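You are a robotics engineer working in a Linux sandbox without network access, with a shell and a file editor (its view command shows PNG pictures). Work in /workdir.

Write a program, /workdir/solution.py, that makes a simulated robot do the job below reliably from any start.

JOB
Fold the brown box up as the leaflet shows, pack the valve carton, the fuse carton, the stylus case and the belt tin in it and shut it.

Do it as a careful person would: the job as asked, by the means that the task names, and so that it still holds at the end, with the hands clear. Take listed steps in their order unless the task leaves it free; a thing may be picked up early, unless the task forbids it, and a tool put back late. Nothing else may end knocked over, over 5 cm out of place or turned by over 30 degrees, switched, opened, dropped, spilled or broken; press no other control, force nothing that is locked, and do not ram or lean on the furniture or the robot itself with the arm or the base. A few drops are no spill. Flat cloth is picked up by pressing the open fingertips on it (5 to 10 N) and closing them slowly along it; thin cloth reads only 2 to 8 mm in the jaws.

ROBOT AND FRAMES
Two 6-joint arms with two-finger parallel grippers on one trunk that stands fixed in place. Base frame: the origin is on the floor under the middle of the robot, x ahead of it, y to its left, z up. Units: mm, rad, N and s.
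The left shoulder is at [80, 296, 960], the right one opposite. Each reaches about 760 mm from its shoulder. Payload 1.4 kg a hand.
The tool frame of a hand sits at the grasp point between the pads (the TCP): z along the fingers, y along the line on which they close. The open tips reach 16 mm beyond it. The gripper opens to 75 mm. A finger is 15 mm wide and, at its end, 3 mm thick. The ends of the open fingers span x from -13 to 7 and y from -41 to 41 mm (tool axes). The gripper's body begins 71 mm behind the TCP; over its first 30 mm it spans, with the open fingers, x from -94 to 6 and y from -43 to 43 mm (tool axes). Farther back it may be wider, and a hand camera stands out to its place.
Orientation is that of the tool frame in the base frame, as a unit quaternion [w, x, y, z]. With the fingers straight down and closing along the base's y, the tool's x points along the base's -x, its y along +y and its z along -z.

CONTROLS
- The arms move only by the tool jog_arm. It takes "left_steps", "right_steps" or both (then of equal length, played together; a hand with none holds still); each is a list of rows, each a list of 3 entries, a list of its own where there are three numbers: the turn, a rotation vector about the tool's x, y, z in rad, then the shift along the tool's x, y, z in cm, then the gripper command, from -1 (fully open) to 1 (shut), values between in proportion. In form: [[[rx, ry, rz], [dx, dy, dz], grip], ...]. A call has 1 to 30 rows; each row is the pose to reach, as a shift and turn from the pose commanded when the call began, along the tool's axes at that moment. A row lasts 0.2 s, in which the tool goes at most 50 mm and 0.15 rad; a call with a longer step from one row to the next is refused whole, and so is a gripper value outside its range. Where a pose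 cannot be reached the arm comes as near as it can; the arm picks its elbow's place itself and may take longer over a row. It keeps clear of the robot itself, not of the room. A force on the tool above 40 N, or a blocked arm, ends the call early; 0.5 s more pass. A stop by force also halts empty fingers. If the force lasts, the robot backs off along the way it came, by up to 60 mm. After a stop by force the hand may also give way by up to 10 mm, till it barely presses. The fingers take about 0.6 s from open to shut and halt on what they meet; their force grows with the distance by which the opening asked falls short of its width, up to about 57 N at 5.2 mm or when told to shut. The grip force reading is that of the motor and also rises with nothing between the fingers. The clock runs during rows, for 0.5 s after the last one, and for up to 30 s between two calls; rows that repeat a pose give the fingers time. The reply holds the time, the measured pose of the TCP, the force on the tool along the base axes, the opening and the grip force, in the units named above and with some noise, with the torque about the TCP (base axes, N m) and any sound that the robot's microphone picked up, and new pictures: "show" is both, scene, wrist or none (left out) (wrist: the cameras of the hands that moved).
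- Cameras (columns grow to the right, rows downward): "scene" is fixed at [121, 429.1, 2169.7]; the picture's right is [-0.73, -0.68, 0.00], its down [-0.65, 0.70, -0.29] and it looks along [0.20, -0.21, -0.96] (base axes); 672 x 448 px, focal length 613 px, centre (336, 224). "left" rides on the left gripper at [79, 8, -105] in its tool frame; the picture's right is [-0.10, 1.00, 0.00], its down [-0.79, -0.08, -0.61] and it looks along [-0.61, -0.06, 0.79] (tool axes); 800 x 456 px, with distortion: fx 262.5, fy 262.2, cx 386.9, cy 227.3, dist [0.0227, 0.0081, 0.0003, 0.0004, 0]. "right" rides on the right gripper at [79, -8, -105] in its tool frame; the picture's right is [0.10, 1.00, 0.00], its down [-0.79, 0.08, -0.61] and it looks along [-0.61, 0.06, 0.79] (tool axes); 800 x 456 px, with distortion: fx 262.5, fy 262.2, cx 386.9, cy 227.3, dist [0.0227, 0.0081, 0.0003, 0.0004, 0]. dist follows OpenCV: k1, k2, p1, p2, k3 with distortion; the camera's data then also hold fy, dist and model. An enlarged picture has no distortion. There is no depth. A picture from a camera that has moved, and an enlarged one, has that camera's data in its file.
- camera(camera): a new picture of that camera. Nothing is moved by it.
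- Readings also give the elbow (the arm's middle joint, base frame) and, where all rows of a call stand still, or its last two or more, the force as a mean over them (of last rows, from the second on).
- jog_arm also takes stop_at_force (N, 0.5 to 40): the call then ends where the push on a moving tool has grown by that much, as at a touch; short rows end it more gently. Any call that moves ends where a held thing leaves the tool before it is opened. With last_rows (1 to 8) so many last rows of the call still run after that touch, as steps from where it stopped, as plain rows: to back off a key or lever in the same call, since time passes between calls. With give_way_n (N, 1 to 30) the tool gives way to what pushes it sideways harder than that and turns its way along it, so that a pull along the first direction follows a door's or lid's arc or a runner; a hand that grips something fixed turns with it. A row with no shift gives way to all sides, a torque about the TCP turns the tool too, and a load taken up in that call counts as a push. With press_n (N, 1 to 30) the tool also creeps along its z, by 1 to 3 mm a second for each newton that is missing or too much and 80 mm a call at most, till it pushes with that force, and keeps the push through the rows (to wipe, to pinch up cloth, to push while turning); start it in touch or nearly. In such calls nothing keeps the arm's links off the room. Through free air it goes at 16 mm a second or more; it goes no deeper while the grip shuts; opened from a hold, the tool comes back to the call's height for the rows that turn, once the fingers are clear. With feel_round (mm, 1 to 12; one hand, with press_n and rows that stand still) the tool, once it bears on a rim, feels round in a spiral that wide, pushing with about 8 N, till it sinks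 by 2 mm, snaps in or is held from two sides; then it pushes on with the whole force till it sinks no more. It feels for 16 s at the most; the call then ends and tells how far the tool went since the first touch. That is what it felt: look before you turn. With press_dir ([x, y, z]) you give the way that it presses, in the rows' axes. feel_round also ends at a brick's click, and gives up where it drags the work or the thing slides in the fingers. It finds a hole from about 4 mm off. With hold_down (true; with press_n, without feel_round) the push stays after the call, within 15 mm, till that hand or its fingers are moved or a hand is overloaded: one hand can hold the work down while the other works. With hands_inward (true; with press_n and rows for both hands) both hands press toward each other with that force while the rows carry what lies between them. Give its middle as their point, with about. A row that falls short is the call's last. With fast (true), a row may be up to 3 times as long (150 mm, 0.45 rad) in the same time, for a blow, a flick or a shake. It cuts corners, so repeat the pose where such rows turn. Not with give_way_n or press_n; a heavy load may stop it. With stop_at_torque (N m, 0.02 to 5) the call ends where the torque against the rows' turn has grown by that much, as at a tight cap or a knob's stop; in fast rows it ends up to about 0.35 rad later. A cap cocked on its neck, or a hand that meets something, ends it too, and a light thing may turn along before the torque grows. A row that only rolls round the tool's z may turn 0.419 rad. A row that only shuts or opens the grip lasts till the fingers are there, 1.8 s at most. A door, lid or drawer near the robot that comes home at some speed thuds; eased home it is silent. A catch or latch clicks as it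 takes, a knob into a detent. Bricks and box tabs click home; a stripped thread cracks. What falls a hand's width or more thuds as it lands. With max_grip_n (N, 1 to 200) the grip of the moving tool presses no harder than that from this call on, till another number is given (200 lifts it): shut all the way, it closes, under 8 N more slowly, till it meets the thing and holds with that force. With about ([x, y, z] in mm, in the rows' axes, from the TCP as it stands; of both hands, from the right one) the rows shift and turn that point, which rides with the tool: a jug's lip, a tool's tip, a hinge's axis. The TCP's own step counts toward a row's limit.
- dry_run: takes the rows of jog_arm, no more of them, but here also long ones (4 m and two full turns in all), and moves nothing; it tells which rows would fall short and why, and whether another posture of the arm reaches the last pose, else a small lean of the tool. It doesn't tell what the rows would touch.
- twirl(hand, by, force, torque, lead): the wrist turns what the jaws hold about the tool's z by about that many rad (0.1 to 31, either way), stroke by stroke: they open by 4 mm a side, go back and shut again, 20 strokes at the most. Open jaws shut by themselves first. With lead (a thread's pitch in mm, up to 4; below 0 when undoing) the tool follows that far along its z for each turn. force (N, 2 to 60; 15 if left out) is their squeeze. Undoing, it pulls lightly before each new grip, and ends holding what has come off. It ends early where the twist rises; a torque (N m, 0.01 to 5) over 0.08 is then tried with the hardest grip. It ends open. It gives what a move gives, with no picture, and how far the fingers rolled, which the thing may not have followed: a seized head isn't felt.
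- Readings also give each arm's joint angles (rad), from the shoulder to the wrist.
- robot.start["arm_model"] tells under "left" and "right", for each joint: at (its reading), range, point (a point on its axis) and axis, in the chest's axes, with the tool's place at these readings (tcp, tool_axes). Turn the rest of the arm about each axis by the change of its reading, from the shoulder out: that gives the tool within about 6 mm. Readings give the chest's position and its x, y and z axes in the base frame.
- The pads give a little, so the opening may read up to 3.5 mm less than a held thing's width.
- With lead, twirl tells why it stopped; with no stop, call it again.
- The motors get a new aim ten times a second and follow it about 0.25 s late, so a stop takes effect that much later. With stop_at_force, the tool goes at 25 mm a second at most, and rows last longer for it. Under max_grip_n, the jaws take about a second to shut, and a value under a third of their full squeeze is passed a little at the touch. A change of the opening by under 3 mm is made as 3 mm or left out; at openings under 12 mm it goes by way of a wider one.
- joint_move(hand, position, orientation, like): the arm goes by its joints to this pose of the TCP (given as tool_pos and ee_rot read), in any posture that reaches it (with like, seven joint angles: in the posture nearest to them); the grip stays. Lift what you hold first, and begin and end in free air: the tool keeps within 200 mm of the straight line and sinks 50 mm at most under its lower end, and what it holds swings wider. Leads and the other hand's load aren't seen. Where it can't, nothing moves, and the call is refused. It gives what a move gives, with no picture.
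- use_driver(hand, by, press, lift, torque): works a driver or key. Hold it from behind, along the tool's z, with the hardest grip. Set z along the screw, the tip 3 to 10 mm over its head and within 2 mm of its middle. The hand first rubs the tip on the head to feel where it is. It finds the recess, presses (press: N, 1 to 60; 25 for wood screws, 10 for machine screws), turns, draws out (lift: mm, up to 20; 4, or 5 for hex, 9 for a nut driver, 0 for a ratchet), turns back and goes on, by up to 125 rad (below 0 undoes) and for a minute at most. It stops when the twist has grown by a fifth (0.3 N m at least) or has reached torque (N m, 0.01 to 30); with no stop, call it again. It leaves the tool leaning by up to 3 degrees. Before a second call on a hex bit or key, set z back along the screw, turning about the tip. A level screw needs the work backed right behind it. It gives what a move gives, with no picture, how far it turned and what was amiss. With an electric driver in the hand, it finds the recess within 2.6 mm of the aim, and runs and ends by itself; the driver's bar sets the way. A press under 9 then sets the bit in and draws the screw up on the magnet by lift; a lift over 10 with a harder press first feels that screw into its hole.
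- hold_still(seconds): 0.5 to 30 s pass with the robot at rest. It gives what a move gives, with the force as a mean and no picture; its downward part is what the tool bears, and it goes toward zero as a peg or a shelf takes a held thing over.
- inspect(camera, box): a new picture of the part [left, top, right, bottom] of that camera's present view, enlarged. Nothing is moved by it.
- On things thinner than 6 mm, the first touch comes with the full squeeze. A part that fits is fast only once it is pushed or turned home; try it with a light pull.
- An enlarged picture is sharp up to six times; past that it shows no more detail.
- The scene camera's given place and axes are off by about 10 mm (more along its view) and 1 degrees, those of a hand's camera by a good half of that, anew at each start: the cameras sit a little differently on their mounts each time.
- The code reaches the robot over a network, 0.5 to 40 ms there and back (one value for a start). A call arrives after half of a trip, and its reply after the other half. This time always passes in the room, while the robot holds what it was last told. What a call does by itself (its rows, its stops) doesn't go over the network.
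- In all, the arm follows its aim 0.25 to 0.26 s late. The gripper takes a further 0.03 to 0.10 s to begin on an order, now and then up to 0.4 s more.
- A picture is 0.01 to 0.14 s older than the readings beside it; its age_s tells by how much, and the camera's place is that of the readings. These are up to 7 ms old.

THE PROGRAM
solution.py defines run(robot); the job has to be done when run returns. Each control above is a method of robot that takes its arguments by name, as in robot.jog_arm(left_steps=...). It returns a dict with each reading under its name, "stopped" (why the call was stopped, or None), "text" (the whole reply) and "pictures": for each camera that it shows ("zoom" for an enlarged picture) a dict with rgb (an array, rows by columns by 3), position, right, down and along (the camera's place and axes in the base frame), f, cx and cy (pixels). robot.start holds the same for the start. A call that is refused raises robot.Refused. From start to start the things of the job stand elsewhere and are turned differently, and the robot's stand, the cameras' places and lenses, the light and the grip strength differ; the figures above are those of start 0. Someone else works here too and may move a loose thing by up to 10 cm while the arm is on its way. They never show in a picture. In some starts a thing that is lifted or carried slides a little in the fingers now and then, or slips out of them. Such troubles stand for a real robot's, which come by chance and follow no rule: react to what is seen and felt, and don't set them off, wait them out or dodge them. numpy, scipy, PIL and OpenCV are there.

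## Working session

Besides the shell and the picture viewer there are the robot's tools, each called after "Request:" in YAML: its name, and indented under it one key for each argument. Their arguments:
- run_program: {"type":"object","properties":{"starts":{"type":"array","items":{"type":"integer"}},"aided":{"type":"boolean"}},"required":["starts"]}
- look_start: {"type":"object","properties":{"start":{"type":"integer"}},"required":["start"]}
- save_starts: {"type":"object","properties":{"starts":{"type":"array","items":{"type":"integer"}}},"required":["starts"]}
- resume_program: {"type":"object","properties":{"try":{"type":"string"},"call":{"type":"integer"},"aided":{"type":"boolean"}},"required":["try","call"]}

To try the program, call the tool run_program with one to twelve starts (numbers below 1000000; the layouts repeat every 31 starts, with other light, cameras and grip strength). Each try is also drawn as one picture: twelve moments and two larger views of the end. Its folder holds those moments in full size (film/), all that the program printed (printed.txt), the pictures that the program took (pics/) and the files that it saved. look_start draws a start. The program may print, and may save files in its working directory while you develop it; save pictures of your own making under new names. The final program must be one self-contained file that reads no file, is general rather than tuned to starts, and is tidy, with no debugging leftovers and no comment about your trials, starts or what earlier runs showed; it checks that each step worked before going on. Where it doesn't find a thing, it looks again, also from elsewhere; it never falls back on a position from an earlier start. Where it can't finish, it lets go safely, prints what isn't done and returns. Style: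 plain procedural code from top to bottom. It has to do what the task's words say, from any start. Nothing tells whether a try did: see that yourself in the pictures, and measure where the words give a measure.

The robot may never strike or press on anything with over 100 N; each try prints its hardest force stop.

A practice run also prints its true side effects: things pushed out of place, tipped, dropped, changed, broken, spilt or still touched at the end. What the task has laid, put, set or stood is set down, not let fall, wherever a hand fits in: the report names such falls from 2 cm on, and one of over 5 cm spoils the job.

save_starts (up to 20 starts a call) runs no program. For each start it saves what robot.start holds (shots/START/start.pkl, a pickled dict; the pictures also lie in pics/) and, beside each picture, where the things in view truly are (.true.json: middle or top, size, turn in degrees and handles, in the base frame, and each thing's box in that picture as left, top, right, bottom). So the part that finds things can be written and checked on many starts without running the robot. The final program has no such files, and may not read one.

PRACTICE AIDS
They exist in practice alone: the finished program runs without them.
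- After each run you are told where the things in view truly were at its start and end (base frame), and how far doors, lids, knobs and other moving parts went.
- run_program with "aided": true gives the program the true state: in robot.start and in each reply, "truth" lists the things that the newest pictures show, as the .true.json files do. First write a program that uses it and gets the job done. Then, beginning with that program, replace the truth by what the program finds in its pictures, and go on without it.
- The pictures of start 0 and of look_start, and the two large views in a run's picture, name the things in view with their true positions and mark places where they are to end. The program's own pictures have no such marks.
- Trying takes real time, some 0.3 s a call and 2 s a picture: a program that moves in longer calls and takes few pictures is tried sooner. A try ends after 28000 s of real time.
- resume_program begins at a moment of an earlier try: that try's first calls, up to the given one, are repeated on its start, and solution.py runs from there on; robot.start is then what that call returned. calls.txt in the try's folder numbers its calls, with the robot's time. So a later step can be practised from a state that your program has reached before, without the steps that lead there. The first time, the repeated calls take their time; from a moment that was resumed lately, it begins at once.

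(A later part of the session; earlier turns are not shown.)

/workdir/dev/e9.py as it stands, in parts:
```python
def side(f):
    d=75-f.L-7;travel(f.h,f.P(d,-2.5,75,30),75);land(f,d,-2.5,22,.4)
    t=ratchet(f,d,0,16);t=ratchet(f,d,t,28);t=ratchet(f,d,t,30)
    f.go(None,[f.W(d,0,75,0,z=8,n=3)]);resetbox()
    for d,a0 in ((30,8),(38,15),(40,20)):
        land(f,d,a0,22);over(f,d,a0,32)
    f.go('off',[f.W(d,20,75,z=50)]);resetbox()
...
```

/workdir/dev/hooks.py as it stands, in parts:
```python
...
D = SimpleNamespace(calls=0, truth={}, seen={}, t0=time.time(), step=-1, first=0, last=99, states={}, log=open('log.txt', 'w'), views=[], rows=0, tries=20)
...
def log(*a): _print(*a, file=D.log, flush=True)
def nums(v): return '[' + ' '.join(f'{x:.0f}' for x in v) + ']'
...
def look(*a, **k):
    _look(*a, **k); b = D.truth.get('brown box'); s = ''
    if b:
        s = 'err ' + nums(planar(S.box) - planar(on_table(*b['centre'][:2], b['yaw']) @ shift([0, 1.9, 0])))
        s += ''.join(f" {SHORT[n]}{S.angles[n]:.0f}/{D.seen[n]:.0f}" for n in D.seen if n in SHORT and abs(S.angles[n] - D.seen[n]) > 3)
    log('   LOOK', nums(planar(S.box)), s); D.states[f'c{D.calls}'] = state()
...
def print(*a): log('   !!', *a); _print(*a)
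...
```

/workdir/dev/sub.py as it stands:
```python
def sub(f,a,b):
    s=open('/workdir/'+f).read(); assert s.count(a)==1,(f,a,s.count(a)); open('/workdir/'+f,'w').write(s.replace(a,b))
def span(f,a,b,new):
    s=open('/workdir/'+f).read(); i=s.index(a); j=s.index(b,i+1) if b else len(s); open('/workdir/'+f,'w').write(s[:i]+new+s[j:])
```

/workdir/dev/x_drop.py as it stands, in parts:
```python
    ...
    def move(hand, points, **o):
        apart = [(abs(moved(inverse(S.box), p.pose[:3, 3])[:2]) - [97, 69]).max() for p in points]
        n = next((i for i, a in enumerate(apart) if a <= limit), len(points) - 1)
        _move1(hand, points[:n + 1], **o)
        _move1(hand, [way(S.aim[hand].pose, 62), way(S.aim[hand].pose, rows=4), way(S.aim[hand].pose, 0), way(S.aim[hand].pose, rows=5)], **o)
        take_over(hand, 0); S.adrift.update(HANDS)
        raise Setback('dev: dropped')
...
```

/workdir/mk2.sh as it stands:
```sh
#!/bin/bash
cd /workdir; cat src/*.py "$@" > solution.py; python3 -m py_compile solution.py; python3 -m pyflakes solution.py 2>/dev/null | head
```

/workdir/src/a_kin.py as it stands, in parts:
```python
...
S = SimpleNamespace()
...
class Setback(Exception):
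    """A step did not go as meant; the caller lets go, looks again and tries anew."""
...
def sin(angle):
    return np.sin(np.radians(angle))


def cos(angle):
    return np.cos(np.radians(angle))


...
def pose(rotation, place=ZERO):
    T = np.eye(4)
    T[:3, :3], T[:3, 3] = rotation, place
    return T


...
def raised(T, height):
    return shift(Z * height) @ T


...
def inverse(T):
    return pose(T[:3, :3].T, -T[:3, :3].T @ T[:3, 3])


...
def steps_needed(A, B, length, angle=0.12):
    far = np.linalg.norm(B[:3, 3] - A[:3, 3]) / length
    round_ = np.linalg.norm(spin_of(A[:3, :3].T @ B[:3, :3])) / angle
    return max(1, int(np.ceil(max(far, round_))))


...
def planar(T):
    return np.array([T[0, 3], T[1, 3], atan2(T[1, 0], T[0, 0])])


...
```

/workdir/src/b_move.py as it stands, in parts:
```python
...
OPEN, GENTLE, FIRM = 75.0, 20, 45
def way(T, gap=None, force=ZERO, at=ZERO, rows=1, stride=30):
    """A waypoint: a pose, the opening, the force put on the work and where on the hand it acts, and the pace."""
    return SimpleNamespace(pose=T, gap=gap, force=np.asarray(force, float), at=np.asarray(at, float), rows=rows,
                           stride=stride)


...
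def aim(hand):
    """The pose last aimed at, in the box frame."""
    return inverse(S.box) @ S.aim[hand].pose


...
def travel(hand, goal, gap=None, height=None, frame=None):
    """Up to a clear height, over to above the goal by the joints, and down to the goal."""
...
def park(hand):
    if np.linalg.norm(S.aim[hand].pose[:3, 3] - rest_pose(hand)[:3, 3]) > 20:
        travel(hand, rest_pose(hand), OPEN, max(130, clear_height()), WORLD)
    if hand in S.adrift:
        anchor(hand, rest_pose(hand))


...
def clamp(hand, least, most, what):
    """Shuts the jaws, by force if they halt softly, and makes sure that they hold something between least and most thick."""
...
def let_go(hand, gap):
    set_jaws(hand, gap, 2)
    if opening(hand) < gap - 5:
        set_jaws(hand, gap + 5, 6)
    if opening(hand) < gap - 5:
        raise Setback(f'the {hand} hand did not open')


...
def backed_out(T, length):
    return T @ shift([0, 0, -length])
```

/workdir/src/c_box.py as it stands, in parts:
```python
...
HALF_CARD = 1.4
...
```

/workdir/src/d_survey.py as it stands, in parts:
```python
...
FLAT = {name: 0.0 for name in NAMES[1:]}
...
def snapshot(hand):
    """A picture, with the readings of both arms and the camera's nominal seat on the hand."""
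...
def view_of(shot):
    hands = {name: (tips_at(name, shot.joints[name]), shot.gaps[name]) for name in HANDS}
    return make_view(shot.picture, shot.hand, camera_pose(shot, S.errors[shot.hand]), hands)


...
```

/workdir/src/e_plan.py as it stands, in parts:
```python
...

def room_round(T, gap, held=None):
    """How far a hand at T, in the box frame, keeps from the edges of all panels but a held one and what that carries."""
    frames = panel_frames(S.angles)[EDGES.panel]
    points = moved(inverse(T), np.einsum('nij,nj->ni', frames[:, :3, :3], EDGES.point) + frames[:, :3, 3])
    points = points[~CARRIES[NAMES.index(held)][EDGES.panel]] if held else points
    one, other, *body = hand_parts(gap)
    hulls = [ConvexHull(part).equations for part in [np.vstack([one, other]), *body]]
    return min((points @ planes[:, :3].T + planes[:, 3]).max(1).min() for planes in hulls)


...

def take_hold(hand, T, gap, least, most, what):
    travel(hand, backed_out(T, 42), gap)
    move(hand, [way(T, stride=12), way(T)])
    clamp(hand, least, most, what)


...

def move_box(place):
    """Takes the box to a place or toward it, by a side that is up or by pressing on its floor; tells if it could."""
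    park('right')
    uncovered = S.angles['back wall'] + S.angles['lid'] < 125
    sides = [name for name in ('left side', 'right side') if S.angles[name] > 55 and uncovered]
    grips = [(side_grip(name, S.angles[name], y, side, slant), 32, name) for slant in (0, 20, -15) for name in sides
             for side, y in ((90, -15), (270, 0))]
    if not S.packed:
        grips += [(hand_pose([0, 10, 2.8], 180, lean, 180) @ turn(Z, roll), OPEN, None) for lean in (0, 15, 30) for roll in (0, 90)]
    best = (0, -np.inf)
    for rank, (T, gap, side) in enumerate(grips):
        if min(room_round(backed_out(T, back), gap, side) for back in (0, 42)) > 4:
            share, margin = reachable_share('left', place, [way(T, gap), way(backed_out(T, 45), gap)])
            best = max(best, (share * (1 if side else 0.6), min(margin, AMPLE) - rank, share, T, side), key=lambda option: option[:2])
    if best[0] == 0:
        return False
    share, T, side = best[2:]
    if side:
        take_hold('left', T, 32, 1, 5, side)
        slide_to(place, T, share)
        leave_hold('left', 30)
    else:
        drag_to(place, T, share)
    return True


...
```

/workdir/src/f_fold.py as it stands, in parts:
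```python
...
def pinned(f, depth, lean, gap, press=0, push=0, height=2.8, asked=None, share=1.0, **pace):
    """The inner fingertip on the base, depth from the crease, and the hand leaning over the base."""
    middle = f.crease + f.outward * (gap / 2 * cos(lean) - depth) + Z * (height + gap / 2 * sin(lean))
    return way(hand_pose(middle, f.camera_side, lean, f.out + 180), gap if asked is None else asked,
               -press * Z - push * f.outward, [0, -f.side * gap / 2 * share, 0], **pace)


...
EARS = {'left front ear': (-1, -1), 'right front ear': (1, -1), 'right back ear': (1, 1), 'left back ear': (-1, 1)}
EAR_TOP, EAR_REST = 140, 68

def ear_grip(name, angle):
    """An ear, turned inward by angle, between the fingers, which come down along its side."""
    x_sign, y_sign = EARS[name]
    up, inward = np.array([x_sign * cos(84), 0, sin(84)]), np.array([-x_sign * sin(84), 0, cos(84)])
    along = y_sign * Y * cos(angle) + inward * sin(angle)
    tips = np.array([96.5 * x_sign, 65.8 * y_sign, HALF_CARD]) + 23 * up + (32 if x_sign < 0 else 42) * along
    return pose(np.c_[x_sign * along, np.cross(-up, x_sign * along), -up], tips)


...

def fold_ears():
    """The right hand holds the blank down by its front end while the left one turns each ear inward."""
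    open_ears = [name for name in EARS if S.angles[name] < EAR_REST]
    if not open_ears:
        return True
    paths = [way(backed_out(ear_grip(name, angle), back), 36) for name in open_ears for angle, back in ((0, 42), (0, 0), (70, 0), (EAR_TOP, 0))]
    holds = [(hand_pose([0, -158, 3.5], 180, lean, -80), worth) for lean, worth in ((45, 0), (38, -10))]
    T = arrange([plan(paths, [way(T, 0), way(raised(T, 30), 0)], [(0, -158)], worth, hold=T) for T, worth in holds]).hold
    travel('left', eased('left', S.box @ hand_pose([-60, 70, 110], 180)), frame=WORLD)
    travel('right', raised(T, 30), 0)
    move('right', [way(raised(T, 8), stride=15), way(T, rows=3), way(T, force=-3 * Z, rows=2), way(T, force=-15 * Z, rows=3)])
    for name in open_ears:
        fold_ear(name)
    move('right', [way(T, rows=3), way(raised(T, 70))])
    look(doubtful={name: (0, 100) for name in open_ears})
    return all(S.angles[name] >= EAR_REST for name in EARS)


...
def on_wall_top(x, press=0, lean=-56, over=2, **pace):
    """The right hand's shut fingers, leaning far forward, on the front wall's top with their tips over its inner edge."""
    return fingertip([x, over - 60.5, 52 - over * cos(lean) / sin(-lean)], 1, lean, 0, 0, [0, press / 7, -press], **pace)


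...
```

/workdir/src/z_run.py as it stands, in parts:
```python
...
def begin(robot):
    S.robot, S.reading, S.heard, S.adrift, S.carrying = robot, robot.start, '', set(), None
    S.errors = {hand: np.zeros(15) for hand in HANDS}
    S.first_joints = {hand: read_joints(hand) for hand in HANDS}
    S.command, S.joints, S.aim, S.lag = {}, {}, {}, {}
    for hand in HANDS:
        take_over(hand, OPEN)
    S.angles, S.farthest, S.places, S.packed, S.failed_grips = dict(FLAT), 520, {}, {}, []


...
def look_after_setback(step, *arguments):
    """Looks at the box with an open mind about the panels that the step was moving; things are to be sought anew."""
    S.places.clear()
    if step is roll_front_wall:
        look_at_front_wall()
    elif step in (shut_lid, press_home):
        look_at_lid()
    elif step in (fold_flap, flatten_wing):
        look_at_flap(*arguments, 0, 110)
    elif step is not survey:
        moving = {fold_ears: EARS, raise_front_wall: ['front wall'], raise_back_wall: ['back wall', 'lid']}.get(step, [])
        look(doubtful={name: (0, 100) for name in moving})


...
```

```bash
cd /workdir && cp -r src bak/src_2045 && grep -n "take_hold(\|leave_hold(\|travel(" src/*.py | grep -v "def " | cut -c1-150; grep -n -A4 "^def steps_needed" src/a_kin.py; cat dev/sub.py
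```

```text
src/b_move.py:181:        travel(hand, rest_pose(hand), OPEN, max(130, clear_height()), WORLD)
src/d_survey.py:121:        travel('left', viewpoint('left', S.box[:3, 3], roll, height=270), OPEN, 220, WORLD)
src/d_survey.py:133:            travel(hand, T, OPEN, 130, WORLD)
src/e_plan.py:53:        travel('left', T, OPEN, frame=WORLD)
src/e_plan.py:177:    travel('left', backed_out(T, 42), OPEN)
src/e_plan.py:199:    travel(hand, backed_out(T, 42), gap)
src/e_plan.py:227:        take_hold('left', T, 32, 1, 5, side)
src/e_plan.py:229:        leave_hold('left', 30)
src/f_fold.py:114:    travel('left', pinned(f, depth, -2.5, OPEN, height=30).pose, OPEN)
src/f_fold.py:137:    travel('left', path[0].pose, 60)
src/f_fold.py:149:    leave_hold('left', 30, 35)
src/f_fold.py:181:    travel('left', pinned(f, first, 6, OPEN, height=48).pose, OPEN)
src/f_fold.py:211:    take_hold('left', ear_grip(name, first), 36, 1, 5, name)
src/f_fold.py:215:    leave_hold('left', 30)
src/f_fold.py:227:    travel('left', eased('left', S.box @ hand_pose([-60, 70, 110], 180)), frame=WORLD)
src/f_fold.py:228:    travel('right', raised(T, 30), 0)
src/f_fold.py:280:    take_hold('left', holding_side(S.angles['left side'] + 2).pose, 36, 1, 5, 'left side')
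src/f_fold.py:282:    travel('right', path[0].pose, OPEN)
src/f_fold.py:290:    leave_hold('left', 30)
src/f_fold.py:371:    take_hold('left', holding_side(S.angles['left side'] + 2).pose, 36, 1, 5, 'left side')
src/f_fold.py:374:    travel('right', entry[0].pose, entry[0].gap)
src/f_fold.py:384:    leave_hold('left', 30)
src/f_fold.py:399:    travel('right', raised(on_wall_top(places[0][0], 0, lean).pose, 22), 0, 100)
src/f_fold.py:435:    take_hold('left', upright, 40, 6, 12, 'front wall')
src/f_fold.py:444:    leave_hold('left', 30)
src/h_pack.py:27:            travel('right', T, OPEN, frame=WORLD)
src/h_pack.py:93:        travel('right', eased('right', raised(before @ grip.pose, HOVER + 1.6 * max(0, grip.slant - 20))), OPEN, 85, WORLD)
src/i_shut.py:65:    travel('left', backed_out(first, 50), 0)
src/i_shut.py:68:    travel('right', raised(T, 25), 0, 100)
90:def steps_needed(A, B, length, angle=0.12):
91-    far = np.linalg.norm(B[:3, 3] - A[:3, 3]) / length
92-    round_ = np.linalg.norm(spin_of(A[:3, :3].T @ B[:3, :3])) / angle
93-    return max(1, int(np.ceil(max(far, round_))))
94-
def sub(f,a,b):
    s=open('/workdir/'+f).read(); assert s.count(a)==1,(f,a,s.count(a)); open('/workdir/'+f,'w').write(s.replace(a,b))
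def span(f,a,b,new):
    s=open('/workdir/'+f).read(); i=s.index(a); j=s.index(b,i+1) if b else len(s); open('/workdir/'+f,'w').write(s[:i]+new+s[j:])
```

```bash
cd /workdir && cat > /tmp/e1.py <<'E'
exec(open('/workdir/dev/sub.py').read())
sub('src/e_plan.py', '''def room_round(T, gap, held=None):''', '''def approach(hand, goal, gap, height=None):
    """Travels to a pose over the box; if the picture from there leaves its place in doubt, the box is looked at anew."""
    def has_moved(box):
        return steps_needed(expected, box @ goal, 12, 0.08) > 1

    expected = S.box @ goal
    travel(hand, goal, gap, height)
    fit = match_box(view_of(snapshot(hand)), S.angles, {}, 12, 4, 4)
    if fit.match < 0.4 or has_moved(fit.box):
        look()
        if has_moved(S.box):
            raise Setback('the box has been moved')
        if hand == 'right':
            park('left')
        travel(hand, goal, gap, height)


def room_round(T, gap, held=None):''')
sub('src/e_plan.py', "    travel('left', backed_out(T, 42), OPEN)\n", "    approach('left', backed_out(T, 42), OPEN)\n")
span('src/e_plan.py', 'def take_hold(', 'def move_box', '''def take_hold(T, gap, least, most, what, go=approach):
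    """The left hand takes a panel at T, with the jaws that wide open before."""
    go('left', backed_out(T, 42), gap)
    move('left', [way(T, stride=12), way(T)])
    clamp('left', least, most, what)


def leave_hold(length=45):
    let_go('left', 30)
    move('left', [way(backed_out(aim('left'), length), stride=15)])


''')
import re
for f in ('src/e_plan.py','src/f_fold.py'):
    s=open('/workdir/'+f).read()
    s=s.replace("take_hold('left', ","take_hold(").replace("leave_hold('left', 30, 35)","leave_hold(35)").replace("leave_hold('left', 30)","leave_hold()")
    open('/workdir/'+f,'w').write(s)
sub('src/f_fold.py', "travel('left', pinned(f, depth", "approach('left', pinned(f, depth")
sub('src/f_fold.py', "travel('left', path[0].pose, 60)", "approach('left', path[0].pose, 60)")
sub('src/f_fold.py', "travel('left', pinned(f, first", "approach('left', pinned(f, first")
sub('src/f_fold.py', "travel('right', raised(T, 30), 0)", "approach('right', raised(T, 30), 0)")
sub('src/f_fold.py', "travel('right', raised(on_wall_top(", "approach('right', raised(on_wall_top(")
sub('src/i_shut.py', "travel('left', backed_out(first, 50), 0)", "approach('left', backed_out(first, 50), 0)")
span('src/f_fold.py', 'def ear_grip(', 'def fold_ears', '''def ear_grip(name, angle, side=84):
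    """An ear, turned inward by angle, between the fingers, which come down along its side; that stands at the angle side."""
    x_sign, y_sign = EARS[name]
    up, inward = np.array([x_sign * cos(side), 0, sin(side)]), np.array([-x_sign * sin(side), 0, cos(side)])
    along = y_sign * Y * cos(angle) + inward * sin(angle)
    tips = np.array([96.5 * x_sign, 65.8 * y_sign, HALF_CARD]) + 23 * up + (32 if x_sign < 0 else 42) * along
    return pose(np.c_[x_sign * along, np.cross(-up, x_sign * along), -up], tips)


def fold_ear(name):
    first = float(np.clip(S.angles[name], 0, 80))
    take_hold(ear_grip(name, first, S.angles[name.split()[0] + ' side'] + 2), 46, 1, 5, name, travel)
    S.turned.add(name)
    move('left', [way(ear_grip(name, first), rows=2)])
    for start in (first, 80, 80):
        move('left', [way(ear_grip(name, angle)) for angle in [*np.arange(start + 6, EAR_TOP, 6), EAR_TOP, EAR_TOP]])
        move('left', [way(ear_grip(name, angle)) for angle in np.arange(EAR_TOP, 79, -6)])
    leave_hold()
    S.angles[name] = 77


''')
sub('src/f_fold.py', "paths = [way(backed_out(ear_grip(name, angle), back), 36) for name in open_ears for angle, back in ((0, 42), (0, 0), (70, 0), (EAR_TOP, 0))]",
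 "paths = [way(backed_out(ear_grip(name, angle, side), back), 36) for name in open_ears\n             for angle, side, back in ((0, 79, 42), (0, 79, 0), (0, 84, 0), (70, 84, 0), (EAR_TOP, 84, 0))]")
sub('src/z_run.py', "{fold_ears: EARS,", "{fold_ears: S.turned,")
sub('src/z_run.py', "S.failed_grips = dict(FLAT), 520, {}, {}, []", "S.failed_grips = dict(FLAT), 520, {}, {}, []\n    S.turned = set()")
sub('src/z_run.py', "        moving = {", "        moving = {")
E
python3 /tmp/e1.py && cat > dev/x_appr.py <<'E'
# dev: logs what the hover picture tells
_approach = approach
def approach(hand, goal, gap, height=None):
    global match_box
    e, m0, seen = S.box @ goal, match_box, []
    def match_box(*a):
        f = m0(*a)
        if not seen:
            seen.append(1); d = inverse(S.box) @ f.box
            log(f'   APPROACH {sys._getframe(3).f_code.co_name} {hand} match {f.match:.2f} support {f.support} doubt {f.place_doubt:.1f} shift', nums((d @ goal - goal)[:3, 3]), f'{planar(d)[2]:.1f}')
            D.hover.append((len(D.views) - 1, goal, sys._getframe(3).f_code.co_name))
        return f
    try: _approach(hand, goal, gap, height)
    finally: match_box = m0; D.states['hover'] = D.hover
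D.hover = []
E
sed -i 's/^def take_hold(T, gap, least, most, what, go=approach):/def take_hold(T, gap, least, most, what, loose=True):/; s/^    go(.left., backed_out(T, 42), gap)/    (approach if loose else travel)('"'left'"', backed_out(T, 42), gap)/' src/e_plan.py; sed -i 's/46, 1, 5, name, travel)/46, 1, 5, name, loose=False)/' src/f_fold.py; grep -n -A5 "^def take_hold" src/e_plan.py; ./mk2.sh dev/hooks.py dev/x_appr.py; python3 - <<'E'
import random
random.seed(6)
print([random.randrange(1000,32000)*31+lay for lay in (0,3,7,9,11,16,19,21,24,28)])
E
```

```text
215:def take_hold(T, gap, least, most, what, loose=True):
216-    """The left hand takes a panel at T, with the jaws that wide open before."""
217-    (approach if loose else travel)('left', backed_out(T, 42), gap)
218-    move('left', [way(T, stride=12), way(T)])
219-    clamp('left', least, most, what)
220-
[836876, 613865, 865930, 112849, 523694, 805272, 296751, 68407, 31458, 178898]
```

```bash
cd /workdir && sed -i 's/S.turned.add(name)/S.turned.append(name)/' src/f_fold.py && sed -i 's/S.turned = set()/S.turned = []/' src/z_run.py && ./mk2.sh dev/hooks.py dev/x_appr.py
```

```text
(no output)
```

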